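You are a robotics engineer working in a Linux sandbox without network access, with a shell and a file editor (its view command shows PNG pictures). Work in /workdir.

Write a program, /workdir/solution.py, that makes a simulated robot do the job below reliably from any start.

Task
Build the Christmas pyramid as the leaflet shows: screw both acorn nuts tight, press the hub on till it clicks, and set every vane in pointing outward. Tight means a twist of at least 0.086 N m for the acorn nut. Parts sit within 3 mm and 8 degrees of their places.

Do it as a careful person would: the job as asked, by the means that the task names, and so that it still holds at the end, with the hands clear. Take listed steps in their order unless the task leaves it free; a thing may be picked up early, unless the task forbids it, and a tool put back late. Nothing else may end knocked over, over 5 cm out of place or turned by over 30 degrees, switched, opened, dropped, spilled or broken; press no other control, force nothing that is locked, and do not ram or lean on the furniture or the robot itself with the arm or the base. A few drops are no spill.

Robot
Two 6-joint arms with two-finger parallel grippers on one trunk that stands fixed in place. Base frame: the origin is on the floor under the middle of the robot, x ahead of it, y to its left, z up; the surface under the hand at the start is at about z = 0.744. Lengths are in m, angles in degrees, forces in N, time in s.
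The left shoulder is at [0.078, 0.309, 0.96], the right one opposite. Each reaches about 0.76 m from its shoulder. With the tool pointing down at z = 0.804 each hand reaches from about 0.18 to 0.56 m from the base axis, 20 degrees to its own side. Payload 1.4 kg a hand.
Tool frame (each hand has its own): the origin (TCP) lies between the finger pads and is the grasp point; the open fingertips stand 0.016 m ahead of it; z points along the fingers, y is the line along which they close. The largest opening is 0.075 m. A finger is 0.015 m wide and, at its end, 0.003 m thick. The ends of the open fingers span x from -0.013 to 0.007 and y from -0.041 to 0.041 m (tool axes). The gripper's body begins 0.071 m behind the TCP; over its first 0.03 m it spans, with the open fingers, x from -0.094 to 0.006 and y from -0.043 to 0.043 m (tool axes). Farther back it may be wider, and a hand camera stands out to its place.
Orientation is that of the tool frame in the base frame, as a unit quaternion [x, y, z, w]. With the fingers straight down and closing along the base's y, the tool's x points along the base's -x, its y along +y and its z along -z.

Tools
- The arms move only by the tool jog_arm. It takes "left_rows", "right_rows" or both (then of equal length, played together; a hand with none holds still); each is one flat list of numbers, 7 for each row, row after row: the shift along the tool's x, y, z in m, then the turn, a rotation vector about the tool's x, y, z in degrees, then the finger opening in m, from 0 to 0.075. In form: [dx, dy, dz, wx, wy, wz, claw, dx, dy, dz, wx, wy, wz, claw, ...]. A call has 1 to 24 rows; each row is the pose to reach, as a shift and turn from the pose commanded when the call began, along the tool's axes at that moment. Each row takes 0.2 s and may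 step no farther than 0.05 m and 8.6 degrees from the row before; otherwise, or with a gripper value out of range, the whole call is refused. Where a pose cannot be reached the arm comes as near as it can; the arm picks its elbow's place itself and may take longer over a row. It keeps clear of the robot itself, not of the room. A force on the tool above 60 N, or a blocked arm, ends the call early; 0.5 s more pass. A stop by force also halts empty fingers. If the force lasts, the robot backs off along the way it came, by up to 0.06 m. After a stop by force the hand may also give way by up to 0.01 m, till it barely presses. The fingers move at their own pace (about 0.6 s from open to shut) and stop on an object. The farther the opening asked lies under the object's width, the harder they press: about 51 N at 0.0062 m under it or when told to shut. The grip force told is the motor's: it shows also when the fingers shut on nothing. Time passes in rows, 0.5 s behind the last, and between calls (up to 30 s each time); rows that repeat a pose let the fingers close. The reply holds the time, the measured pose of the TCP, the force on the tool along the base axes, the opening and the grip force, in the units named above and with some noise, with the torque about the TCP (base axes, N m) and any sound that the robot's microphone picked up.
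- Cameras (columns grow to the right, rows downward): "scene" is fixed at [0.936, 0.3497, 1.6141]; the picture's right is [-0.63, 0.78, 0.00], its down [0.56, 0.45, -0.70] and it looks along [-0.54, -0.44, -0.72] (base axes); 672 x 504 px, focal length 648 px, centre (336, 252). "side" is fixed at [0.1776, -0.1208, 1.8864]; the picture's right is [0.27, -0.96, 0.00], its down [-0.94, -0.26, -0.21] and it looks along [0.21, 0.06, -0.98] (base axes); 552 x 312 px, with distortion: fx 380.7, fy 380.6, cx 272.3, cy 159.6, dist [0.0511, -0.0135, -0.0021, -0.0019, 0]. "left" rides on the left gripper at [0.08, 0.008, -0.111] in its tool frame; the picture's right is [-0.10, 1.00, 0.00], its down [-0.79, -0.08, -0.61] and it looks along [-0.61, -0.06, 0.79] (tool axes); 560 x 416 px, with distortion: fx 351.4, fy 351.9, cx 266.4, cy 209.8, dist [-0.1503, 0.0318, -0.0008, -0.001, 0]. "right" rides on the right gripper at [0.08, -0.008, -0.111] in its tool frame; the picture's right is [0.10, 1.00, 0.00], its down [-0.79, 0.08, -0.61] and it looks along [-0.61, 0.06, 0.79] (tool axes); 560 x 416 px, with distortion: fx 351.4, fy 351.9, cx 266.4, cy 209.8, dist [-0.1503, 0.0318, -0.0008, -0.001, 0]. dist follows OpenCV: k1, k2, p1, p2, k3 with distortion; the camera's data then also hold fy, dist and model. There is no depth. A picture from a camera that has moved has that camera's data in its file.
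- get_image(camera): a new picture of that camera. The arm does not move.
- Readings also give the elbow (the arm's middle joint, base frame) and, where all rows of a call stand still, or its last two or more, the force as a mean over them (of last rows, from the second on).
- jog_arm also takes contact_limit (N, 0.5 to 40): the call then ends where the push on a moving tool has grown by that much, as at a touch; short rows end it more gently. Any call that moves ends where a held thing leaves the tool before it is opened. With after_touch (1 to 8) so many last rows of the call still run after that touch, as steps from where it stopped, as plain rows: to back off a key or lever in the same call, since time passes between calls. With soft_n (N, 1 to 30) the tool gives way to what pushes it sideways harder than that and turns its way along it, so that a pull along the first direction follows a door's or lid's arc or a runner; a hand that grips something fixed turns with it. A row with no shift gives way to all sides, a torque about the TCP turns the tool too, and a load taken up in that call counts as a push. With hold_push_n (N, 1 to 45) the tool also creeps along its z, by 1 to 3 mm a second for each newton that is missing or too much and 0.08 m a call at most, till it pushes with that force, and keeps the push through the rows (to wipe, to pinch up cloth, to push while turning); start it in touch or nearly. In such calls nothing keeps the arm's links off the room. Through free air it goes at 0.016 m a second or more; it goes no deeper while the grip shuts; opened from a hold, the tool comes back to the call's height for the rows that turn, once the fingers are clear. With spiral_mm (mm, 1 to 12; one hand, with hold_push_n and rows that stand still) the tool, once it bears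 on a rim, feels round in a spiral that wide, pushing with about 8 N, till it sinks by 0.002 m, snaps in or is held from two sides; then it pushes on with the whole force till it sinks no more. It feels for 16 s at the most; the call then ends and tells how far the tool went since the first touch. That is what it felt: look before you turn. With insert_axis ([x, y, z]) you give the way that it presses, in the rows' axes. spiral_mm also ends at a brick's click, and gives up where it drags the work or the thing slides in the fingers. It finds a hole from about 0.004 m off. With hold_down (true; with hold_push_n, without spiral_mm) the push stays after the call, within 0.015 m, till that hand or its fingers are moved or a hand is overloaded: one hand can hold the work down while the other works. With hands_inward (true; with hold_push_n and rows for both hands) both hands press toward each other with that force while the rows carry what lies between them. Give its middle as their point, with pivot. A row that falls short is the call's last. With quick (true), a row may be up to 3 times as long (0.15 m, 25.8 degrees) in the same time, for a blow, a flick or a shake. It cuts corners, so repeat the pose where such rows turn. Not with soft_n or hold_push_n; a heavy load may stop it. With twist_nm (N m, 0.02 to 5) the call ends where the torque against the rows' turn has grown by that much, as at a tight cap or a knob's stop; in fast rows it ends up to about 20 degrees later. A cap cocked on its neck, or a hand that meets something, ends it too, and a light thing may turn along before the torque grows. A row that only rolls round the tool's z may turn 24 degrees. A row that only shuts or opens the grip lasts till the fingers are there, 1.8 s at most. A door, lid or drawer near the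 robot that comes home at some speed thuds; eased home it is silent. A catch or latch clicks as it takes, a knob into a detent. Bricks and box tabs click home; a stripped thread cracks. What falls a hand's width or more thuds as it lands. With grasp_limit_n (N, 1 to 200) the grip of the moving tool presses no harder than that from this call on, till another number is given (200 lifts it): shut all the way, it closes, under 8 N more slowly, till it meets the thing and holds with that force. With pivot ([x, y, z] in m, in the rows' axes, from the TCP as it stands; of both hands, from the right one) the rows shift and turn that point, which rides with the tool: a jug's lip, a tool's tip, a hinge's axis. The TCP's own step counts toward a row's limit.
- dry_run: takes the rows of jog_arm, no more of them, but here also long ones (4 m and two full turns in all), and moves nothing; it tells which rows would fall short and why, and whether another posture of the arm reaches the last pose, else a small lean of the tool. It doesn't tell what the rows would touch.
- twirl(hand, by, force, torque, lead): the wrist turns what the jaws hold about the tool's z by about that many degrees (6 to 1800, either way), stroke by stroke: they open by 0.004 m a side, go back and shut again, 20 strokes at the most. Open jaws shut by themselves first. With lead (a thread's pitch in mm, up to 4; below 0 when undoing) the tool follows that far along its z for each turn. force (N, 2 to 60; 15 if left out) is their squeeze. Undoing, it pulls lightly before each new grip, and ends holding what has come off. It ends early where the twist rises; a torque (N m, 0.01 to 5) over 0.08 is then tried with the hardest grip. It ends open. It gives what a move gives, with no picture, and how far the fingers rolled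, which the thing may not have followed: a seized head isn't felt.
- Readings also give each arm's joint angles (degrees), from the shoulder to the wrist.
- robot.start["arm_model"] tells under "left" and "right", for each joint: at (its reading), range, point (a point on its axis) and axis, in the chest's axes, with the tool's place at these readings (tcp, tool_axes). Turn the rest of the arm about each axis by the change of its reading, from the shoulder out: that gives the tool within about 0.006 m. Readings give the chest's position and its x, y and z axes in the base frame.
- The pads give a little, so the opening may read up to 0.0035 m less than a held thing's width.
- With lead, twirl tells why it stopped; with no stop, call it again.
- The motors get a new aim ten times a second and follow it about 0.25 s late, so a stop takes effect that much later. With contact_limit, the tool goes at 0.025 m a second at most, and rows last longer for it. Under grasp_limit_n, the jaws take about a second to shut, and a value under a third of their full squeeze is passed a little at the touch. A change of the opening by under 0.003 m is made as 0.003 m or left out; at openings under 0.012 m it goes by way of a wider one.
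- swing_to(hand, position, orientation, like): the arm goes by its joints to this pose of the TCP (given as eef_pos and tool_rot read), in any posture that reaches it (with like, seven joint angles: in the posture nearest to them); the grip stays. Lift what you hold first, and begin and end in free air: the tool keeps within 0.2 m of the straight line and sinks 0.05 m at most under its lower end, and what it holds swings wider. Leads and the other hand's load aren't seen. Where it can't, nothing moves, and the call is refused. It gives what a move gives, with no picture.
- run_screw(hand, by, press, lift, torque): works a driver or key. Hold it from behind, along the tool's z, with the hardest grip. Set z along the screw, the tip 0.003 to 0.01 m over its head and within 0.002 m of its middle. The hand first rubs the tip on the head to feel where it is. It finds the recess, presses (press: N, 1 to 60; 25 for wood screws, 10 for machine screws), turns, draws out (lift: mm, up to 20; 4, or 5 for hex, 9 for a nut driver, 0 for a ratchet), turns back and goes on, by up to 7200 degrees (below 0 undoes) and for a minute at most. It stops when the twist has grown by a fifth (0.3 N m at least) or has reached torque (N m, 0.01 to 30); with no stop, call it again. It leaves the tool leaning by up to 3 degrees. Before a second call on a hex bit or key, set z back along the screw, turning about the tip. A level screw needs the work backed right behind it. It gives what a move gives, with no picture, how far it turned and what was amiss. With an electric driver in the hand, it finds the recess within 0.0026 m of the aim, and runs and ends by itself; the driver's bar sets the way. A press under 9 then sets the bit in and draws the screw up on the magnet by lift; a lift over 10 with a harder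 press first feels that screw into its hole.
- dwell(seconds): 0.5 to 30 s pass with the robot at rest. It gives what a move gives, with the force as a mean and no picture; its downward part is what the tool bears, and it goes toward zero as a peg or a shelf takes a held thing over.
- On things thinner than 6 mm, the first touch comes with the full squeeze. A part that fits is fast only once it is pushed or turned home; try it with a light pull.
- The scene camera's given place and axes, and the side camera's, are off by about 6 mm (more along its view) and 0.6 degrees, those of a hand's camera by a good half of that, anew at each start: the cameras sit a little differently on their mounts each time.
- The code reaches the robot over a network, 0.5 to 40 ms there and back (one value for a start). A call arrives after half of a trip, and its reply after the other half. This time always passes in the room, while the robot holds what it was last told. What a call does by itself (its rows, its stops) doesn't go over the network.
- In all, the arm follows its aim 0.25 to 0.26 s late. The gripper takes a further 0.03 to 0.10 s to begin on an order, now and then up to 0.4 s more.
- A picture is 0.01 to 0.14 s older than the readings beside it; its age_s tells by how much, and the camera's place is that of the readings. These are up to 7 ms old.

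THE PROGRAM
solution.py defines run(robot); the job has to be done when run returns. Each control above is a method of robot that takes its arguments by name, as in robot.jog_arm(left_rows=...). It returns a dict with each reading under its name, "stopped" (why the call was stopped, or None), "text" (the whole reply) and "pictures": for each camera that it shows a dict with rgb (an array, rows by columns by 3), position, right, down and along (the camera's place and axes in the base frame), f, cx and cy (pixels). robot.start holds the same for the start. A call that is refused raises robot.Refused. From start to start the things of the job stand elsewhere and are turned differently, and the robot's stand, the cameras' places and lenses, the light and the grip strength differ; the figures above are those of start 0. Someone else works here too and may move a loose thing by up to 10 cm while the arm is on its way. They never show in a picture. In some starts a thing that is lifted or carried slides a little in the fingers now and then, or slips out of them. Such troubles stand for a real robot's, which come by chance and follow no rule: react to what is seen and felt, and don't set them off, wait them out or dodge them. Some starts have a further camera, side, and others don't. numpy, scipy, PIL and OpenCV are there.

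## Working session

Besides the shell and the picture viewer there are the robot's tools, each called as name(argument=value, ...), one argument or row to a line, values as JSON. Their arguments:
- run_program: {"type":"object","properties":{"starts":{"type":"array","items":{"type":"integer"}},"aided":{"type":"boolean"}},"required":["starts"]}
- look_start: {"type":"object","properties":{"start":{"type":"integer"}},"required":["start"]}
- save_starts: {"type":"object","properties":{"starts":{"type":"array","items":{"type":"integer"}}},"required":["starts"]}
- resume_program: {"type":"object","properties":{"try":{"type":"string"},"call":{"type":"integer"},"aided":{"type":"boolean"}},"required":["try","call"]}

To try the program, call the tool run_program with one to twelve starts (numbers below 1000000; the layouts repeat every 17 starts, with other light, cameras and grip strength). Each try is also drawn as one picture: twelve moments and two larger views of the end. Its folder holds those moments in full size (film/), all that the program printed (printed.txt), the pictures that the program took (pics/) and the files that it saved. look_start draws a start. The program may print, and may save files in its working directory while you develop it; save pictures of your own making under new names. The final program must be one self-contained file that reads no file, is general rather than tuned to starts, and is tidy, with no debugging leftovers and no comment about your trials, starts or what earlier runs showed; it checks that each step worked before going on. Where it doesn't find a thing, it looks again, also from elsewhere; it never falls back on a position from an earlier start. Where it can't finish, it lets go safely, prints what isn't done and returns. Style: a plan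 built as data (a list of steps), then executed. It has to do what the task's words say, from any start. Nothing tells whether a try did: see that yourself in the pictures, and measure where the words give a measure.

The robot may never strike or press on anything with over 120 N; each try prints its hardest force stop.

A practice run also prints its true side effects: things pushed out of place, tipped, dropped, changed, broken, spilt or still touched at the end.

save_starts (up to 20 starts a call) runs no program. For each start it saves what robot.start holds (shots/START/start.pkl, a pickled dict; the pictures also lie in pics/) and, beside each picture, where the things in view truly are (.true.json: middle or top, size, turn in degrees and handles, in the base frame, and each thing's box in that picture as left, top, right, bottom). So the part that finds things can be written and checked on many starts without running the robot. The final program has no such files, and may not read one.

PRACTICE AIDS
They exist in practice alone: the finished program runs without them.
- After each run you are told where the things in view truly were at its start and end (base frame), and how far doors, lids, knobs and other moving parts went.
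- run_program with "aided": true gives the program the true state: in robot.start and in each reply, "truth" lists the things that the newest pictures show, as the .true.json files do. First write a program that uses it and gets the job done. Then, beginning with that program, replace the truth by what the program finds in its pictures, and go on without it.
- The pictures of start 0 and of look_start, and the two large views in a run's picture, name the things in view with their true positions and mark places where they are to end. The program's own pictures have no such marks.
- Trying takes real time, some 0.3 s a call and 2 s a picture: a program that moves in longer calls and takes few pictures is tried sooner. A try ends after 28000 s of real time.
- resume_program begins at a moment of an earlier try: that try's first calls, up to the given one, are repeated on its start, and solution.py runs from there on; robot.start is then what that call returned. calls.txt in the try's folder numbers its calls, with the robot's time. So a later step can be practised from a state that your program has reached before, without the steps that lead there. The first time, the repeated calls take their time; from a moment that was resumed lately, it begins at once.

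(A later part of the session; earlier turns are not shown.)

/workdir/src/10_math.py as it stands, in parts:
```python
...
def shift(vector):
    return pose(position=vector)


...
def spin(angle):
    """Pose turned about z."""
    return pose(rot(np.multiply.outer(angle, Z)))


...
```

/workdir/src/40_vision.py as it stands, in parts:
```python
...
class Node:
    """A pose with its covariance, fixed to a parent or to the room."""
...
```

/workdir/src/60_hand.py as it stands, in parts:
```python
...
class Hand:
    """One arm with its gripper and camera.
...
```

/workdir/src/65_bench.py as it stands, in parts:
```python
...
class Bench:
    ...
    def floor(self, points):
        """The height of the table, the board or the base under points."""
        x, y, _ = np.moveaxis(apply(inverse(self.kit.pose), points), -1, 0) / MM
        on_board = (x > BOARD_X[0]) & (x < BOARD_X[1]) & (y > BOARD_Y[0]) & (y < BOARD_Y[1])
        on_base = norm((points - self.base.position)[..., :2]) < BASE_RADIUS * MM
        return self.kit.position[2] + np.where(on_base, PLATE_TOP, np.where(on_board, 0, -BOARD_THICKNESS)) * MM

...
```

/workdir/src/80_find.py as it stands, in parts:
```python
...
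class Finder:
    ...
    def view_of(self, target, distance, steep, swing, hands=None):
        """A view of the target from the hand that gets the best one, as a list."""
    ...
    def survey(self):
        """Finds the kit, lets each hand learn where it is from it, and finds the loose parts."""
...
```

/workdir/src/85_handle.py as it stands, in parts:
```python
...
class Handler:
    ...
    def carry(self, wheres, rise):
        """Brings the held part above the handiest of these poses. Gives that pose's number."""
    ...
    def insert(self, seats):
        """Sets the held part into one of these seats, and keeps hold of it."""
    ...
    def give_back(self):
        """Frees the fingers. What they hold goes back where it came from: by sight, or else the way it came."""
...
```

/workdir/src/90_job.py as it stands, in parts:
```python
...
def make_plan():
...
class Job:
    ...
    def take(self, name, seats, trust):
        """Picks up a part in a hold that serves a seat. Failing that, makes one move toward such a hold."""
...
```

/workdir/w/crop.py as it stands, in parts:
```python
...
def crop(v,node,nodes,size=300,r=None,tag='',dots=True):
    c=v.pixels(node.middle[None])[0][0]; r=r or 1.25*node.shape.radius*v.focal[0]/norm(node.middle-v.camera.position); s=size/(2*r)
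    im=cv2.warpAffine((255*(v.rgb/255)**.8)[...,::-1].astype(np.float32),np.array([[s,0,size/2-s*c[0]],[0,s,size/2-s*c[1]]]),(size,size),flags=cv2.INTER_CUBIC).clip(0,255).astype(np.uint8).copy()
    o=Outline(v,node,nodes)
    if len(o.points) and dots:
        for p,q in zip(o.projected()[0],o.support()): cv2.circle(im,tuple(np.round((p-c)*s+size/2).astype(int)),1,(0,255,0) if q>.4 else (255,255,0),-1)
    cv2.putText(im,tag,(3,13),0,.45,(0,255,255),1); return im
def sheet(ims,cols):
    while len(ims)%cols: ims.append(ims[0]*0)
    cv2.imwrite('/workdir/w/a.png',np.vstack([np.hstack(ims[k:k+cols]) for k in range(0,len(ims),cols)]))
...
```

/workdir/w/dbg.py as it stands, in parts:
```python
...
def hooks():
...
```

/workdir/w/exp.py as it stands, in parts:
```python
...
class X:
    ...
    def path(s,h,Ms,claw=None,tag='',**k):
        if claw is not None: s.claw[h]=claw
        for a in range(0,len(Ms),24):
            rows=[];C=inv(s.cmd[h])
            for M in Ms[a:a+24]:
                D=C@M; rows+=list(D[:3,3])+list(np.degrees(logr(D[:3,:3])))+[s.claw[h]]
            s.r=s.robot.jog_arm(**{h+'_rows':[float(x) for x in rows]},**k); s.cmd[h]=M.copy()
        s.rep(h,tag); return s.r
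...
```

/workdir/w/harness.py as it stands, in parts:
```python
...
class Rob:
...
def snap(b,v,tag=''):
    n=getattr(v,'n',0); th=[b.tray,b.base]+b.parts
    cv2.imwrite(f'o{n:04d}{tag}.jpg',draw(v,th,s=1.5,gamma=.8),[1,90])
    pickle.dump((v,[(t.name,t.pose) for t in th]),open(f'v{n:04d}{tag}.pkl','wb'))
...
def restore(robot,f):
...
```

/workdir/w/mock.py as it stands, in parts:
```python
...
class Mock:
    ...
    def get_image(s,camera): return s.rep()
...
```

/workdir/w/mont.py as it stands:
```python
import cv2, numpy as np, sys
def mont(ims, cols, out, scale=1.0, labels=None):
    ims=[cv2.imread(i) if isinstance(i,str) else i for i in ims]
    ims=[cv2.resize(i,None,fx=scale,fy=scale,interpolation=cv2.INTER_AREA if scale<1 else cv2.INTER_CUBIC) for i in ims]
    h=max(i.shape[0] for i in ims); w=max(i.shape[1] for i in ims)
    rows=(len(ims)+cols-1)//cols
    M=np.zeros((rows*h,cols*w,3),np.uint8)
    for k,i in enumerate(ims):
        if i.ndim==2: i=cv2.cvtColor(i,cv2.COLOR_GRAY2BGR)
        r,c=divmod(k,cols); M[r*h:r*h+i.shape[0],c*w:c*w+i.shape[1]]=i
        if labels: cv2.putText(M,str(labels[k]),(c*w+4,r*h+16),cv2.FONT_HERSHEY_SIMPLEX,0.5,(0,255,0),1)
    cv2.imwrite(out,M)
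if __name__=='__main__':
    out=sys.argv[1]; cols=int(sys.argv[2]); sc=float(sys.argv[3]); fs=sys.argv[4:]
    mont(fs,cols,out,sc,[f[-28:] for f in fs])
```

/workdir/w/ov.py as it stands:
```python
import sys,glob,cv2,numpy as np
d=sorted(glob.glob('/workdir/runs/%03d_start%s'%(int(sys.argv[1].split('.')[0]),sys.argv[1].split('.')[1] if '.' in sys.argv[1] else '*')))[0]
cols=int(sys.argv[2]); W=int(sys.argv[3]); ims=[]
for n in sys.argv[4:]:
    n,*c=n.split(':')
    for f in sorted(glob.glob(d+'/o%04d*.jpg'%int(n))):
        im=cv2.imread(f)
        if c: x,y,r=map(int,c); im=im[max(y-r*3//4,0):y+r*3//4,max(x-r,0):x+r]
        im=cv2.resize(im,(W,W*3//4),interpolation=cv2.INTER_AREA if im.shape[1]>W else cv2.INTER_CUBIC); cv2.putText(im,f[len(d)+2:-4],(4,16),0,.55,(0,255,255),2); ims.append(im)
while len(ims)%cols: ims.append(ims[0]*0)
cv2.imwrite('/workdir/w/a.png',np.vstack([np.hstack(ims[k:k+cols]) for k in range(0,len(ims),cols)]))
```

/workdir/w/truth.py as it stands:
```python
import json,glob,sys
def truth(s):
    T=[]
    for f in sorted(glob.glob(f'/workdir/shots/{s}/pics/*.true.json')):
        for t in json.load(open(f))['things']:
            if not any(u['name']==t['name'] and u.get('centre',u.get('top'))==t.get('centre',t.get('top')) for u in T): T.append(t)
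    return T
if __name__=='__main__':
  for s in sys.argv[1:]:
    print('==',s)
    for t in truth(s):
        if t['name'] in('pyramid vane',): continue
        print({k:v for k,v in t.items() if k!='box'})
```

```bash
cd /workdir && cat src/40_vision.py
```

```text
# ---------------------------------------------------------------------------
# Seeing: shapes are laid over the edges in a picture.
# ---------------------------------------------------------------------------

class Node:
    """A pose with its covariance, fixed to a parent or to the room."""

    def __init__(self, local, cov=None, parent=None, shape=None, name=""):
        self.local, self.parent, self.shape, self.name = local, parent, shape, name
        self.cov = np.zeros((6, 6)) if cov is None else cov
        self.margin = -0.3 * MM

    @property
    def pose(self):
        return self.local if self.parent is None else self.parent.pose @ self.local

    @property
    def position(self):
        return self.pose[:3, 3]

    @property
    def axis(self):
        return self.pose[:3, 2]

    @property
    def middle(self):
        return apply(self.pose, self.shape.centre)

    def rides_on(self, other):
        return self is other or (self.parent is not None and self.parent.rides_on(other))

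    def fix_to(self, parent):
        self.local = self.pose if parent is None else inverse(parent.pose) @ self.pose
        self.parent = parent


class View:
    """One picture and the node of the camera that took it."""

    BINS = 12

    def __init__(self, picture, camera, blockers=()):
        self.camera, self.blockers, self.hand = camera, list(blockers), None
        self.rgb = np.asarray(picture["rgb"], np.float32)
        self.size = np.array(self.rgb.shape[1::-1])
        self.focal = np.array([picture["f"], picture.get("fy", picture["f"])], float)
        self.centre = np.array([picture["cx"], picture["cy"]], float) - 0.5
        self.lens = np.asarray(picture.get("dist", np.zeros(5)), float)
        red, green, blue = np.moveaxis(self.rgb, -1, 0)
        channels = np.dstack([(red + 2 * green + blue) / 4, red - green, (red + green) / 2 - blue])
        self.channels = cv2.GaussianBlur(channels, (0, 0), 0.6)
        self._find_edges(cv2.GaussianBlur(channels, (0, 0), 1.0))

    def _find_edges(self, channels):
        gx, gy = (cv2.Sobel(channels, cv2.CV_32F, *order, scale=1 / 8) for order in ((1, 0), (0, 1)))
        xx, xy, yy = (np.sum(a * b, axis=2) for a, b in ((gx, gx), (gx, gy), (gy, gy)))
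        strength = np.sqrt((xx + yy + np.hypot(xx - yy, 2 * xy)) / 2)
        angle = np.arctan2(2 * xy, xx - yy) / 2
        self.noise = max(float(np.percentile(strength, 35)), 0.5)
        v, u = np.indices(strength.shape, np.float32)
        ahead, behind = (cv2.remap(strength, u + s * np.cos(angle), v + s * np.sin(angle), cv2.INTER_LINEAR)
                         for s in (1, -1))
        ridge = (strength >= ahead) & (strength > behind) & (strength > 1.0 + 2.2 * self.noise)
        offset = ((ahead - behind)[ridge] / (2 * (2 * strength - ahead - behind)[ridge] + 1e-6))
        self.edge_angle = angle[ridge]
        self.edge_cell = np.argwhere(ridge)
        self.edge_pixel = self.edge_cell[:, ::-1] + offset[:, None] * np.c_[np.cos(angle[ridge]), np.sin(angle[ridge])]
        self.edge_weight = strength[ridge] / (strength[ridge] + 2.5)
        self._nearest = None

    @property
    def nearest(self):
        """For each direction and pixel, the number of the nearest edge point that runs that way."""
        if self._nearest is None:
            self._nearest = np.zeros((self.BINS,) + self.rgb.shape[:2], np.int32)
            for k in range(self.BINS):
                chosen = np.flatnonzero(np.abs(wrapped(self.edge_angle - k * np.pi / self.BINS, np.pi)) < 19 * DEG)
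                if len(chosen):
                    empty = np.ones(self.rgb.shape[:2], np.uint8)
                    empty[tuple(self.edge_cell[chosen].T)] = 0
                    labels = cv2.distanceTransformWithLabels(empty, cv2.DIST_L2, 5, labelType=cv2.DIST_LABEL_PIXEL)[1]
                    self._nearest[k] = chosen[np.clip(labels - 1, 0, len(chosen) - 1)]
        return self._nearest

    def pixels(self, points):
        """Where points appear, and whether that is inside the picture."""
        seen = apply(inverse(self.camera.pose), points)
        flat = np.clip(seen[..., :2] / np.maximum(seen[..., 2:], 1e-3), -2, 2)
        x, y = flat[..., 0], flat[..., 1]
        k1, k2, p1, p2, k3 = self.lens
        r2 = x * x + y * y
        gain = 1 + r2 * (k1 + r2 * (k2 + r2 * k3))
        bent = np.stack([x * gain + 2 * p1 * x * y + p2 * (r2 + 2 * x * x),
                         y * gain + 2 * p2 * x * y + p1 * (r2 + 2 * y * y)], axis=-1)
        pixels = bent * self.focal + self.centre
        inside = (seen[..., 2] > 0.03) & (r2 < 1.8) & np.all((pixels > 3) & (pixels < self.size - 4), axis=-1)
        return pixels, inside

    def rays(self, pixels):
        matrix = np.array([[self.focal[0], 0, self.centre[0]], [0, self.focal[1], self.centre[1]], [0, 0, 1]])
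        flat = cv2.undistortPoints(np.asarray(pixels, float).reshape(-1, 1, 2), matrix, self.lens)[:, 0]
        return unit(np.c_[flat, np.ones(len(flat))]) @ self.camera.pose[:3, :3].T

    def visible(self, points, blockers):
        result = self.pixels(points)[1]
        for node in blockers:
            if result.any():
                back = inverse(node.pose)
                result[result] = ~node.shape.blocks(apply(back, self.camera.position),
                                                    apply(back, points[result]), node.margin)
        return result

    def painted(self, paint):
        """How much each pixel looks red, or green (0 to 1)."""
        logs = np.log(cv2.GaussianBlur(self.rgb, (0, 0), 1.2) + 8)
        cast = np.median(logs[::4, ::4] - logs[::4, ::4, 1:2], axis=(0, 1))
        red, green, blue = np.moveaxis(logs - 0.7 * cast, -1, 0)
        if paint == "red":
            return np.clip((red - green - np.maximum(green - blue, 0) - 0.25) / 0.25, 0, 1)
        return np.clip((green - np.maximum(red, blue - 0.05) - 0.04) / 0.12, 0, 1)

    def ringed(self, mask, radius, level):
        """How fully each pixel is ringed by edges, at a radius measured on the given level."""
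        chosen = mask[tuple(self.edge_cell.T)] > 0
        pixels, angles, height = self.edge_pixel[chosen], self.edge_angle[chosen], self.camera.position[2] - level
        maps = np.zeros((self.size[1] // 4 + 1, self.size[0] // 4 + 1, 3))
        if chosen.any():
            rays = self.rays(pixels)
            points = self.camera.position + rays * height / -rays[:, 2:]
            along = np.cross(np.cross(rays, self.rays(pixels + np.c_[-np.sin(angles), np.cos(angles)])), Z)
            terms = np.c_[np.ones(len(angles)), np.cos(2 * angles), np.sin(2 * angles)] * self.edge_weight[chosen, None] ** 3
            for side in (-radius, radius):
                votes, inside = self.pixels(points + side * unit(np.cross(along, Z)))
                np.add.at(maps, tuple(votes[inside, ::-1].T.astype(int) // 4), terms[inside])
        size = radius * self.focal[0] / height
        maps = cv2.resize(cv2.GaussianBlur(maps, (0, 0), size / 13), None, fx=4, fy=4)
        return (maps[..., 0] - norm(maps[..., 1:])) * size / 50

    def matches(self, points, tangents, width):
        """How near edges in the room come to edges in the picture that run their way (0 to 1)."""
        pixels, inside = self.pixels(points)
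        across = heading(self.pixels(points + 1e-4 * tangents)[0] - pixels) + np.pi / 2
        cell = np.clip(np.round(pixels).astype(int), 0, self.size - 1)
        edge = self.nearest[np.round(across / np.pi * self.BINS).astype(int) % self.BINS, cell[..., 1], cell[..., 0]]
        return inside * self.edge_weight[edge] / (1 + (norm(self.edge_pixel[edge] - pixels) / width) ** 2 / 3) ** 2

    def crossings(self, pixels, normals, reach=5):
        """Offsets along the normals, and weights, of the clearest edges near each pixel."""
        steps = np.arange(-reach - 1, reach + 1.1, 0.5)
        along = np.c_[-normals[:, 1], normals[:, 0]]
        profile = 0
        for side in (-1.5, -0.5, 0.5, 1.5):
            grid = ((pixels + side * along)[:, None] + normals[:, None] * steps[:, None]).astype(np.float32)
            profile = profile + cv2.remap(self.channels, grid, None, cv2.INTER_CUBIC, borderMode=cv2.BORDER_REPLICATE) / 4
        slope = norm(profile[:, 2:] - profile[:, :-2])
        before, here, after = slope[:, :-2], slope[:, 1:-1], slope[:, 2:]
        around = cv2.dilate(slope, np.ones((1, 13), np.uint8))[:, 1:-1]
        peak = (here >= before) & (here > after) & (here > 0.22 * around)
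        excess = np.maximum(here - 2.2 * self.noise, 0) * peak
        weights = excess / (excess + 2.0)
        offsets = steps[2:-2] + np.clip(0.25 * (after - before) / (2 * here - before - after + 1e-6), -0.3, 0.3)
        best = np.argsort(-weights, axis=1)[:, :3]
        return np.take_along_axis(offsets, best, 1), np.take_along_axis(weights, best, 1)


class Outline:
    """The edge points of one thing that one view should show."""

    def __init__(self, view, thing, blockers, spacing=3.0):
        self.view, self.thing = view, thing
        eye = apply(inverse(thing.pose), view.camera.position)
        spacing *= max(1.0, (thing.shape.radius / 0.09) ** 0.6)
        points, tangents = thing.shape.edges(eye, spacing * norm(eye - thing.shape.centre) / view.focal[0])
        keep = view.visible(apply(thing.pose, points), [thing])
        self.whole = len(points) - np.sum(view.pixels(apply(thing.pose, points))[1] & ~keep)
        keep[keep] = view.visible(apply(thing.pose, points[keep]), [b for b in blockers + view.blockers if b is not thing])
        self.points, self.tangents = points[keep], tangents[keep]

    def projected(self, free=()):
        """Pixels, edge normals, and how the pixels move with a twist of each free node."""
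        view, where = self.view, self.thing.pose
        points = apply(where, self.points)
        probes = view.pixels(points + np.vstack([np.zeros(3), np.eye(3) * 1e-5])[:, None])[0]
        gradient = np.moveaxis(probes[1:] - probes[0], 0, 2) / 1e-5
        along = unit(np.einsum("nij,nj->ni", gradient, self.tangents @ where[:3, :3].T))
        motion = np.zeros((len(points), 2, 6 * len(free)))
        for k, node in enumerate(free):
            sign = int(self.thing.rides_on(node)) - int(view.camera.rides_on(node))
            if sign:
                axes = sign * (np.eye(3) if node.parent is None else node.parent.pose[:3, :3])
                motion[:, :, 6 * k:6 * k + 3] = gradient @ axes
                motion[:, :, 6 * k + 3:6 * k + 6] = np.cross((points - node.position)[:, None], gradient) @ axes
        return probes[0], np.c_[-along[:, 1], along[:, 0]], motion

    def support(self, tolerance=1.0):
        """For each point, how well an edge in the picture bears it out (0 to 1)."""
        if not len(self.points):
            return np.zeros(0)
        pixels, normals, _ = self.projected()
        offsets, weights = self.view.crossings(pixels, normals, reach=3)
        return np.max(weights * np.exp(-0.5 * (offsets / tolerance) ** 2), axis=1)


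class Fit:
    """Moves free nodes, as far as their covariances allow, till the things' outlines lie on edges."""

    EDGE_SIGMA, SLACK, CHANCE = 1.3, 0.5, 0.35

    def __init__(self, views, things, free, blockers):
        self.views, self.things, self.free, self.blockers = views, things, free, blockers
        self.priors = [node.local for node in free]
        self.roots = np.zeros((6 * len(free),) * 2)
        for k, node in enumerate(free):
            values, vectors = np.linalg.eigh(node.cov)
            self.roots[6 * k:6 * k + 6, 6 * k:6 * k + 6] = vectors * np.sqrt(np.maximum(values, 0))
        self.state = np.zeros(6 * len(free))
        self.information = np.eye(len(self.state))
        self.count, self.quality, self.outlines = 0, 0.0, []

    def place(self, state):
        self.state = state
        for node, prior, twist in zip(self.free, self.priors, (self.roots @ state).reshape(-1, 6)):
            node.local = nudged(prior, twist)

    def undo(self):
        self.place(0 * self.state)

    def trace(self):
        outlines = (Outline(view, thing, self.blockers) for view in self.views for thing in self.things)
        self.outlines = [outline for outline in outlines if len(outline.points) > 2]
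        return bool(self.outlines)

    def search(self, tries=60, width=6.0):
        """Coarse stage: pulls many starts onto the nearest edges and keeps the best."""
        if not self.trace():
            return self
        rng = np.random.default_rng(0)
        states = self.state + rng.normal(size=(tries, len(self.state))) * np.linspace(0, 1.7, tries)[:, None] ** 0.5
        stride = 1 + sum(len(outline.points) for outline in self.outlines) // 400
        groups = []
        for outline in self.outlines:
            pixels, normals, motion = (a[::stride] for a in outline.projected(self.free))
            bins = np.round(heading(normals) / np.pi * View.BINS).astype(int) % View.BINS
            groups.append((outline.view, pixels, normals, motion @ self.roots, bins))
        slopes = np.vstack([np.einsum("ni,nik->nk", group[2], group[3]) for group in groups])
        for sigma in np.r_[np.geomspace(width, 1.2, 8), 1.2]:
            gaps, weights = [], []
            for view, pixels, normals, motion, bins in groups:
                moved = pixels + np.moveaxis(motion @ (states - self.state).T, 2, 0)
                cell = np.clip(np.round(moved).astype(int), 0, view.size - 1)
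                edge = view.nearest[bins, cell[..., 1], cell[..., 0]]
                offset = view.edge_pixel[edge] - moved
                gaps.append(np.sum(offset * normals, axis=2))
                miss = (0.7 * gaps[-1] ** 2 + 0.3 * np.sum(offset ** 2, axis=2)) / sigma ** 2
                weights.append(view.edge_weight[edge] / (1 + miss / 3) ** 2)
            gaps, weights = np.hstack(gaps), np.hstack(weights)
            scores = weights.sum(axis=1) * stride - 0.6 * np.sum(states ** 2, axis=1)
            weights = weights * stride / (sigma * self.EDGE_SIGMA) ** 2
            matrices = (slopes.T * weights[:, None]) @ slopes + np.eye(len(self.state))
            states = states + np.linalg.solve(matrices, ((weights * gaps) @ slopes - states)[..., None])[..., 0]
        self.place(states[np.argmax(scores)])
        return self

    def refine(self, widths=(1.5, 0.9)):
        """Fine stage: weighted least squares on edges found across the outlines.

        Blur, glare and play put each outline a little off, so each may also shift and swell by itself.
        """
        self.count, self.quality = 0, 0.0
        for width in widths:
            if not self.trace():
                return self
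            slopes, slacks, crossings = [], [], []
            for outline in self.outlines:
                pixels, normals, motion = outline.projected(self.free)
                spokes = pixels - pixels.mean(axis=0)
                slopes.append(np.einsum("ni,nik->nk", normals, motion) @ self.roots)
                slacks.append(self.SLACK * np.c_[normals, np.sum(normals * spokes, axis=1) / norm(spokes).mean()])
                crossings.append(outline.view.crossings(pixels, normals))
            slopes, (offsets, strengths) = np.c_[np.vstack(slopes), block_diag(*slacks)], np.hstack(crossings)
            state = start = np.r_[self.state, np.zeros(3 * len(slacks))]
            for sigma in np.geomspace(width, 0.7, 6):
                gaps = offsets - (slopes @ (state - start))[:, None]
                likely = strengths * np.exp(-0.5 * (gaps / sigma) ** 2)
                shares = likely / (likely.sum(axis=1, keepdims=True) + 0.25) / self.EDGE_SIGMA ** 2
                self.information = (slopes.T * shares.sum(axis=1)) @ slopes + np.eye(len(state))
                state = state + np.linalg.solve(self.information, np.sum(shares * gaps, axis=1) @ slopes - state)
            self.place(state[:len(self.state)])
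            self.count = len(gaps)
            self.quality = float(np.mean(np.max(strengths * np.exp(-0.5 * gaps ** 2), axis=1)))
        return self

    @property
    def evidence(self):
        """How many more edge points are borne out than chance would give."""
        return (self.quality - self.CHANCE) * self.count

    def covariance(self, node):
        roots = self.roots[6 * self.free.index(node):][:6]
        return roots @ np.linalg.inv(self.information)[:len(self.state), :len(self.state)] @ roots.T

    def support(self, host):
        """Mean support and number of the visible edge points of a thing and of what rides on it."""
        values = np.concatenate([o.support() for o in self.outlines if o.thing.rides_on(host)] + [np.zeros(0)])
        return values.sum() / max(len(values), 1), len(values)


def camera_pose(picture):
    axes = np.array([picture["right"], picture["down"], picture["along"]], float).T
    return pose(Rotation.from_matrix(axes).as_matrix(), picture["position"])
```

```bash
cd /workdir && ls runs/038_start56/o08[1-3]*; ls runs/038_start56/*.* | grep -v "/[ov][0-9]\|ck_"; cd w && python ov.py 38.56 2 560 $(ls ../runs/038_start56/o08[1-3]* | head -2 | sed 's/.*o0//; s/.jpg//')
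```

```text
runs/038_start56/o0817.jpg
runs/038_start56/o0819.jpg
runs/038_start56/o0822.jpg
runs/038_start56/o0824.jpg
runs/038_start56/o0827.jpg
runs/038_start56/o0829.jpg
runs/038_start56/o0831.jpg
runs/038_start56/o0833.jpg
runs/038_start56/o0835.jpg
runs/038_start56/o0837.jpg
runs/038_start56/o0839.jpg
runs/038_start56/calls.txt
runs/038_start56/film.png
runs/038_start56/log.txt
runs/038_start56/printed.txt
runs/038_start56/solution.py
```

View /workdir/w/a.png

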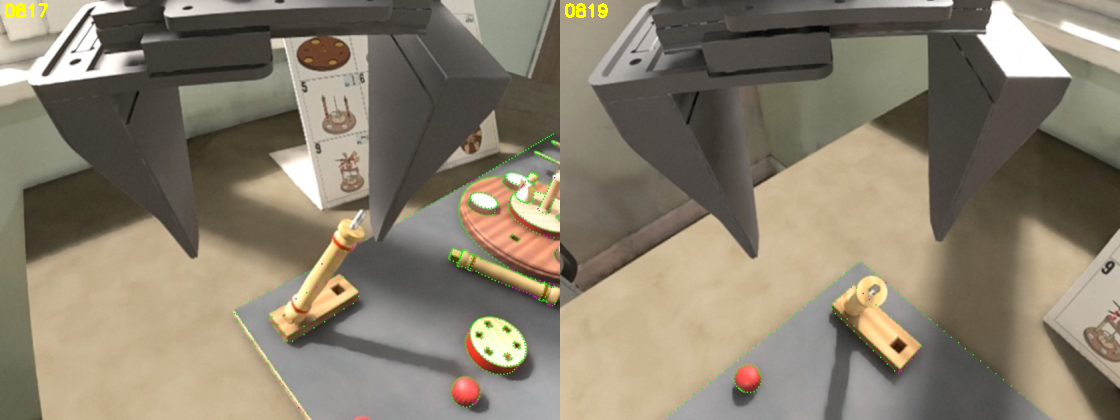

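```bash
cd /workdir && cp -r src bak/src_c10 && sed -n 1,30p src/10_math.py && sed -n '/^class Shape/,$p' src/20_shapes.py && sed -n '70,100p' w/harness.py && cat w/mock.py | head -60
```

```text
import contextlib
import functools
import itertools
import re
from collections import Counter, namedtuple
from dataclasses import dataclass

import cv2
import numpy as np
from scipy.linalg import block_diag
from scipy.sparse.csgraph import dijkstra
from scipy.spatial import ConvexHull
from scipy.spatial.transform import Rotation

MM = 0.001
DEG = np.pi / 180
HANDS = ("left", "right")
X, Y, Z = np.eye(3)
RANDOM = np.random.default_rng(0)


# ---------------------------------------------------------------------------
# Poses: 4 x 4 matrices. Most helpers also take stacks of them.
# ---------------------------------------------------------------------------

def norm(v):
    return np.sqrt(np.sum(np.square(v), axis=-1))


def unit(v):
class Shape:
    """Solids and rims that make one rigid thing. Hidden solids block and collide but give no edges."""

    def __init__(self, solids, rims=(), hidden=()):
        self.drawn = list(solids) + list(rims)
        self.solids = list(solids) + list(hidden)
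        self.corners = np.vstack([solid.corners for solid in self.solids])
        self.bounds = [(solid.corners.min(axis=0), solid.corners.max(axis=0)) for solid in self.solids]
        self.centre = (self.corners.min(axis=0) + self.corners.max(axis=0)) / 2
        self.radius = norm(self.corners - self.centre).max()

    def edges(self, eye, step):
        points, tangents = zip(*(item.edges(eye, step) for item in self.drawn))
        return np.vstack(points), np.vstack(tangents)

    def blocks(self, eye, points, grow):
        blocked = np.zeros(len(points), bool)
        rays = unit(points - eye)
        for solid, (low, high) in zip(self.solids, self.bounds):
            middle = (low + high) / 2 - eye
            near = middle @ middle - (rays @ middle) ** 2 < (norm(high - low) / 2 + abs(grow)) ** 2
            near &= ~blocked
            if near.any():
                blocked[near] = solid.blocks(eye, points[near], grow)
        return blocked

    def distance(self, points, limit):
        """Distance of points from the shape, exact only below limit."""
        result = np.full(len(points), limit)
        for solid, (low, high) in zip(self.solids, self.bounds):
            near = np.flatnonzero(np.all((points > low - limit) & (points < high + limit), axis=1))
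            if len(near):
                result[near] = np.minimum(result[near], solid.distance(points[near]))
        return result
    b.trunk.shape=TRUNK_SHAPE; b.base.shape=base_shape(); b.tray.shape=tray_shape()
    b.hands[0].partner,b.hands[1].partner=b.hands[::-1]
    for h in b.hands:
        fixarm(h); h.clicked=getattr(h,'clicked',False); h.update_nodes(); h.berth=pose(DOWN, h.arm.foot * [1, 1.35, 1] + [0.21, 0, 0.08]); h.parked_nodes=h.nodes(h.solve(h.berth)[0])
    return o
def hook_follow():
    F=Hand.follow
    def follow(s,path,free=False,**k):
        q0,b0=s.joints,s.drag.copy(); r=F(s,path,free,**k)
        if free and r:
            with open('moves.pkl','ab') as f: pickle.dump(dict(side=s.side,q0=q0,aim=path[-1],q=s.joints,bias=b0,lead=s.lead,n=len(path),over=s.overhang(s.joints),held=s.held and s.held.name,J=s.arm.jacobian(s.joints),last=path[-1]-path[max(len(path)-3,0)]),f)
        return r
    Hand.follow=follow

def mkjob(b):
    J=Job.__new__(Job); J.bench=b; J.planner=Planner(b); J.finder=Finder(b,J.planner); J.handler=Handler(b,J.planner); J.plan=make_plan(); J.results={}; return J
from harness import *
class Mock:
    Refused=RuntimeError
    def __init__(s,b): s.b=b; s.q={h.side:h.joints for h in b.hands}; s.c={h.side:h.command for h in b.hands}; s.w={h.side:h.width for h in b.hands}; s.t=0; s.turn=0
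    def rep(s,stopped=None):
        r=dict(t=s.t,stopped=stopped,text='heard: snap' if s.pressing and s.b.built('hub') else '')
        for h in s.b.hands:
            T=h.arm.forward(s.q[h.side]); j=np.zeros(7); j[h.arm.moving]=s.q[h.side]/DEG
            r.update({h.side+k:v for k,v in {'_eef_pos':T[:3,3],'_tool_rot':Rotation.from_matrix(T[:3,:3]).as_quat(),'_joint angles':j,'_gripper_width':s.w[h.side],'_ft_force':[0,0,0],'_wrist_torque':[0,0,.2],'_grip_force':0}.items()})
        return r
    def jog_arm(s,**k):
        for h in s.b.hands:
            if h.side+'_rows' in k:
                R=np.array(k[h.side+'_rows']).reshape(-1,7); s.t+=.5+.2*len(R); Ts=s.c[h.side]@pose(rot(R[:,3:6]*DEG),R[:,:3]); q,room=h.arm.solve(Ts)
                if room.min()<0: print('   MOCK unreachable',q[room.argmin()]/DEG)
                s.c[h.side]=Ts[-1]; e=q[-1]-s.q[h.side]
                if not s.pressing: 
                    for qq in q: e=qq-s.q[h.side]; s.q[h.side]=qq-np.clip(e,-h.friction(qq),h.friction(qq))
                s.w[h.side]=R[-1,6] or s.J.handler.hold.grip.width*MM-MM
                if 'twist_nm' in k:
                    s.turn+=len(R)*7.8
                    if s.turn>2300: s.turn=0; return s.rep('torque')
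        return s.rep()
    pressing=False
    def swing_to(s,hand,position,orientation,like): s.c[hand]=pose(Rotation.from_quat(orientation).as_matrix(),position); return s.rep()
    def get_image(s,camera): return s.rep()
    def dwell(s,seconds): s.t+=seconds; return s.rep()
P0=Hand.press
def pr(h,*a,**k): REAL[0].pressing=True; r=P0(h,*a,**k); REAL[0].pressing=False; return r
Hand.press=pr
Bench.look=lambda s,h:s.robot.get_image(camera=h.side) and types.SimpleNamespace(camera=Node(np.eye(4)))
Bench.still_there=lambda *a:True
W0=Handler.watch
def wa(s,t):
    W0(s,t); p=s.hold.hand.held.position; out.append('[%.0f %.0f]'%(angle_between(*[p-h.camera.position for h in s.bench.hands])/DEG,norm(p-s.watchers[0].camera.position)*100) if len(s.watchers)>1 else '[NONE]')
Handler.watch=wa
Bench.measure=lambda *a,**k:types.SimpleNamespace(quality=.8,count=100,evidence=45)
Bench.follow=lambda *a:1
def insp(s,p):
    t=apply(p.pose,np.array(p.kind.patch.point)*MM); v=[v for sw in(-40,40) for v in s.view_of(t,.21+1.2*p.shape.radius,50,sw)]; p.sure=True
    if getattr(p,'moved',0) and p.tilt<45*DEG: p.local=s.bench.landed(p.shape,pose(tilt_onto(p.axis,Z)@p.local[:3,:3],p.position))
    p.moved=1
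    if not p.kind.folds: p.local=p.local@spin(heading(p.local[2,:3]))
    if len(v)<2: print('  few views',p.name)
    return v
Finder.inspect=insp
S0=Part.sits_in
def si(p,seat,*a):
    r=S0(p,seat); d=difference(p.pose,p.home(seat))
    return norm(d[:3])<.006
Part.sits_in=si
C0=Handler.cheapest; out=[]
def ch(s,p,c):
    if sys._getframe(1).f_code.co_name=='pick' or c.min()==np.inf: return C0(s,p,c)
    i=np.unravel_index(np.argmin(c),c.shape); out.append('%s%s:%s%d/%.1f'%({'stopover':'STOP-','turn_rotor':'TURN-','turning_hold':'span%d-'%(15*i[1])}.get(sys._getframe(1).f_code.co_name,''),p.name[:3],'LR'[i[0]],LEANS[i[4]],c.min())); return C0(s,p,c)
Handler.cheapest=ch
def main(s):
    b,V=restore(None,s if '/' in s else f'found{s}.pkl'); J=mkjob(b); M=REAL[0]=Mock(b); M.J=J; t=time.process_time(); out.clear(); b.robot.n=0
    J.plan=[st for st in make_plan() if st.name not in KINDS or not b.missing(st.name)]
    if '/' in s: J.results=V
```

```bash
cd /workdir && cat >> w/dbg.py <<'EOF'
def drops(odds,seed=0,most=1):
    """practice only: opens the fingers somewhere along a carry"""
    rng=np.random.default_rng(seed); F=Hand.follow; G=Rob.__getattr__; plan=[None]
    def follow(s,path,free=False,**k):
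        p=s.held
        if p is not None and sys._getframe(1).f_code.co_name=='travel' and len(path)>6 and getattr(p,'drops',0)<most and rng.random()<odds.get(p.name,0):
            p.drops=getattr(p,'drops',0)+1; plan[0]=int(rng.integers(0,min(int(len(path)*.7),18)))
        return F(s,path,free,**k)
    Hand.follow=follow
    def ga(s,k):
        f=G(s,k)
        if k!='jog_arm': return f
        def g(**kw):
            if plan[0] is None: return f(**kw)
            key=[a for a in kw if a.endswith('_rows')][0]; R=np.array(kw[key]).reshape(-1,7); n=min(plan[0],len(R)-1); plan[0]=None
            R=R[:n+3]; R[n:,6]=.075; kw[key]=R.ravel().tolist(); r=f(**kw); r['stopped']='x'; r['text']+=' left the tool'; print('  FORCED DROP row',n); return r
        return g
    Rob.__getattr__=ga
EOF
cat > solution.py <<'EOF'
import sys; sys.path.insert(0,'/workdir/w')
import dbg
from harness import *
def run(robot):
    dbg.hooks(); dbg.drops({'vane':1,'pillar':1,'beam':1},int(robot.start['left_eef_pos'][0]*1e4))
    try:
        J=Job(Rob(robot),make_plan()); b=J.bench; J.finder.survey()
        for name,loc in [('vane',spin(-1.5)@at(18,0,172))]*3+[('pillar',at(0,74,6)),('vane',spin(-2.5)@at(18,0,172)),('pillar',at(0,-74,6)),('beam',at(0,0,130))]:
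            try:
                seats=[Node(loc,parent=b.base)]; part=None
                part=J.take(name,seats,0)
                if part: J.handler.carry([seats[0].pose],.024)
                J.handler.give_back()
            except Trouble as t:
                print(t); J.handler.give_back()
                if 'slipped' in str(t) and part:
                    b.parts.remove(part); t=part.middle; t[2]=b.floor(t)+.02
                    V=[v for how in((50,-40),(62,40),(80,0)) for v in J.finder.view_of(t,.3,*how)]
                    T=b.robot.get_image(camera='scene')['truth']
                    for v in V: snap(b,v)
                    pickle.dump((b,(part,V,T)),open(f'drop_{b.robot.n}.pkl','wb'))
    except Exception: traceback.print_exc(file=sys.stdout)
EOF
```

```text
(no output)
```

run_program(
  starts=[68,69,71],
  aided=true,
)

```text
start 68: the program ran to its end; ended at 267 s after 130 calls; force stops 0; side effects: none; picture: runs/041_start68/film.png
truly, at the start (base frame, m): carousel with spindle middle [0.526, 0.007, 0.835], turned -171.0 degrees; turned angel middle [0.485, 0.249, 0.769], turned -110.0 degrees; turned spruce middle [0.336, 0.182, 0.781], turned 5.0 degrees; turned pillar middle [0.557, 0.122, 0.829], turned -96.0 degrees; turned pillar middle [0.563, 0.182, 0.829], turned -96.0 degrees; cross beam middle [0.28, -0.152, 0.769], turned -96.0 degrees; pyramid vane middle [0.472, -0.351, 0.782], turned -6.0 degrees; pyramid vane middle [0.464, -0.431, 0.782], turned -6.0 degrees; pyramid vane middle [0.456, -0.511, 0.782], turned -6.0 degrees; pyramid vane middle [0.322, -0.337, 0.782], turned -6.0 degrees; pyramid vane middle [0.314, -0.416, 0.782], turned -6.0 degrees; pyramid vane middle [0.307, -0.496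, 0.782], turned -6.0 degrees; wax tea light middle [0.341, 0.044, 0.764], turned 177.0 degrees; wax tea light middle [0.269, 0.07, 0.759], turned -146.0 degrees; wax tea light middle [0.332, 0.135, 0.764], turned -96.0 degrees; wax tea light middle [0.336, 0.26, 0.758], turned -126.0 degrees
truly, at the end (base frame, m): carousel with spindle middle [0.526, 0.007, 0.835], turned -171.0 degrees; turned angel middle [0.485, 0.249, 0.769], turned -110.0 degrees; turned spruce middle [0.336, 0.182, 0.781], turned 5.0 degrees; turned pillar middle [0.557, 0.122, 0.829], turned -99.0 degrees; turned pillar middle [0.516, 0.195, 0.827], turned -96.0 degrees; cross beam middle [0.282, -0.15, 0.769], turned -96.0 degrees; pyramid vane middle [0.471, -0.357, 0.782], turned -13.0 degrees; pyramid vane middle [0.464, -0.431, 0.782], turned -6.0 degrees; pyramid vane middle [0.456, -0.511, 0.782], turned -6.0 degrees; pyramid vane middle [0.354, -0.314, 0.768], turned -17.0 degrees; pyramid vane middle [0.424, -0.315, 0.788], turned -96.0 degrees; pyramid vane middle [0.307, -0.496, 0.782], turned -6.0 degrees; wax tea light middle [0.341, 0.044, 0.764], turned 177.0 degrees; wax tea light middle [0.269, 0.07, 0.759], turned -147.0 degrees; wax tea light middle [0.332, 0.135, 0.764], turned -96.0 degrees; wax tea light middle [0.336, 0.26, 0.758], turned -126.0 degrees

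start 69: the program ran to its end; ended at 277 s after 135 calls; force stops 0; side effects: none; picture: runs/041_start69/film.png
truly, at the start (base frame, m): carousel with spindle middle [0.505, 0.116, 0.828], turned -57.0 degrees; turned angel middle [0.36, 0.215, 0.773], turned 146.0 degrees; turned spruce middle [0.551, 0.374, 0.747], turned -8.0 degrees; turned pillar middle [0.52, 0.217, 0.822], turned -87.0 degrees; turned pillar middle [0.517, 0.277, 0.822], turned -87.0 degrees; cross beam middle [0.286, -0.095, 0.762], turned -87.0 degrees; pyramid vane middle [0.506, -0.265, 0.775], turned 3.0 degrees; pyramid vane middle [0.509, -0.344, 0.775], turned 3.0 degrees; pyramid vane middle [0.513, -0.424, 0.775], turned 3.0 degrees; pyramid vane middle [0.356, -0.272, 0.775], turned 3.0 degrees; pyramid vane middle [0.36, -0.352, 0.775], turned 3.0 degrees; pyramid vane middle [0.364, -0.432, 0.775], turned 3.0 degrees; wax tea light middle [0.303, 0.056, 0.757], turned -87.0 degrees; wax tea light middle [0.251, 0.303, 0.757], turned 43.0 degrees; wax tea light middle [0.284, 0.226, 0.757], turned 105.0 degrees; wax tea light middle [0.396, 0.319, 0.753], turned 1.0 degrees
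truly, at the end (base frame, m): carousel with spindle middle [0.504, 0.107, 0.828], turned -57.0 degrees; turned angel middle [0.36, 0.215, 0.773], turned 146.0 degrees; turned spruce middle [0.551, 0.374, 0.747], turned -8.0 degrees; turned pillar middle [0.368, 0.163, 0.76], turned -110.0 degrees; turned pillar middle [0.552, 0.18, 0.765], turned 4.0 degrees; cross beam middle [0.296, -0.1, 0.762], turned -87.0 degrees; pyramid vane middle [0.499, -0.206, 0.769], turned -26.0 degrees; pyramid vane middle [0.509, -0.344, 0.775], turned 3.0 degrees; pyramid vane middle [0.513, -0.424, 0.775], turned 3.0 degrees; pyramid vane middle [0.356, -0.272, 0.775], turned 3.0 degrees; pyramid vane middle [0.394, -0.334, 0.763], turned -2.0 degrees; pyramid vane middle [0.364, -0.432, 0.775], turned 3.0 degrees; wax tea light middle [0.303, 0.056, 0.757], turned -87.0 degrees; wax tea light middle [0.251, 0.303, 0.757], turned 43.0 degrees; wax tea light middle [0.284, 0.226, 0.757], turned 105.0 degrees; wax tea light middle [0.396, 0.319, 0.753], turned 1.0 degrees

start 71: the program ran to its end; ended at 284 s after 138 calls; force stops 0; side effects: none; picture: runs/041_start71/film.png
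truly, at the start (base frame, m): carousel with spindle middle [0.507, 0.141, 0.823], turned -65.0 degrees; turned angel middle [0.439, 0.302, 0.769], turned -82.0 degrees; turned spruce middle [0.469, 0.395, 0.742], turned 174.0 degrees; turned pillar middle [0.534, 0.239, 0.818], turned -95.0 degrees; turned pillar middle [0.539, 0.299, 0.818], turned -95.0 degrees; cross beam middle [0.262, -0.04, 0.758], turned -95.0 degrees; pyramid vane middle [0.458, -0.236, 0.77], turned -5.0 degrees; pyramid vane middle [0.451, -0.316, 0.77], turned -5.0 degrees; pyramid vane middle [0.445, -0.395, 0.77], turned -5.0 degrees; pyramid vane middle [0.308, -0.224, 0.77], turned -5.0 degrees; pyramid vane middle [0.302, -0.304, 0.77], turned -5.0 degrees; pyramid vane middle [0.295, -0.383, 0.77], turned -5.0 degrees; wax tea light middle [0.298, 0.108, 0.753], turned -95.0 degrees; wax tea light middle [0.304, 0.178, 0.753], turned -95.0 degrees; wax tea light middle [0.309, 0.248, 0.753], turned -95.0 degrees; wax tea light middle [0.307, 0.306, 0.753], turned 179.0 degrees
truly, at the end (base frame, m): carousel with spindle middle [0.497, 0.113, 0.823], turned -65.0 degrees; turned angel middle [0.439, 0.302, 0.769], turned -82.0 degrees; turned spruce middle [0.469, 0.395, 0.742], turned 174.0 degrees; turned pillar middle [0.41, 0.186, 0.755], turned -89.0 degrees; turned pillar middle [0.418, 0.109, 0.816], turned -144.0 degrees; cross beam middle [0.262, -0.039, 0.758], turned -95.0 degrees; pyramid vane middle [0.458, -0.236, 0.77], turned -5.0 degrees; pyramid vane middle [0.451, -0.315, 0.77], turned -4.0 degrees; pyramid vane middle [0.445, -0.395, 0.77], turned -4.0 degrees; pyramid vane middle [0.337, -0.19, 0.757], turned -7.0 degrees; pyramid vane middle [0.329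, -0.292, 0.761], turned -14.0 degrees; pyramid vane middle [0.366, -0.338, 0.766], turned 8.0 degrees; wax tea light middle [0.298, 0.108, 0.753], turned -95.0 degrees; wax tea light middle [0.304, 0.178, 0.753], turned -95.0 degrees; wax tea light middle [0.309, 0.248, 0.753], turned -95.0 degrees; wax tea light middle [0.307, 0.306, 0.753], turned 179.0 degrees
```

```bash
cd /workdir && ls runs/041_*/drop_*.pkl | wc -l; grep -h "FORCED\|slipped\|Error\|cannot" runs/041_start68/log.txt | tr '\n' ';' | cut -c1-600; cd w && cat > t60.py <<'EOF'
from crop import *
ims=[]
for f in sorted(glob.glob('../runs/041_*/drop_*.pkl')):
    b,(part,V,T)=restore(None,f[8:]); v=V[1]; t=part.middle; t[2]=b.floor(t)+.02
    part.local=shift(t-part.middle)@part.local
    ims.append(crop(v,part,[],256,r=125,tag=f[17:19]+' '+f.split('_')[-1][:-4]+part.name,dots=False))
sheet(ims,6)
EOF
python t60.py
```

```text
17
  FORCED DROP row 6;the vane slipped out of the fingers;  FORCED DROP row 17;the vane slipped out of the fingers;  FORCED DROP row 0;the pillar slipped out of the fingers;the vane cannot be taken where it lies;  FORCED DROP row 6;the pillar slipped out of the fingers;  FORCED DROP row 1;the beam slipped out of the fingers;
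```

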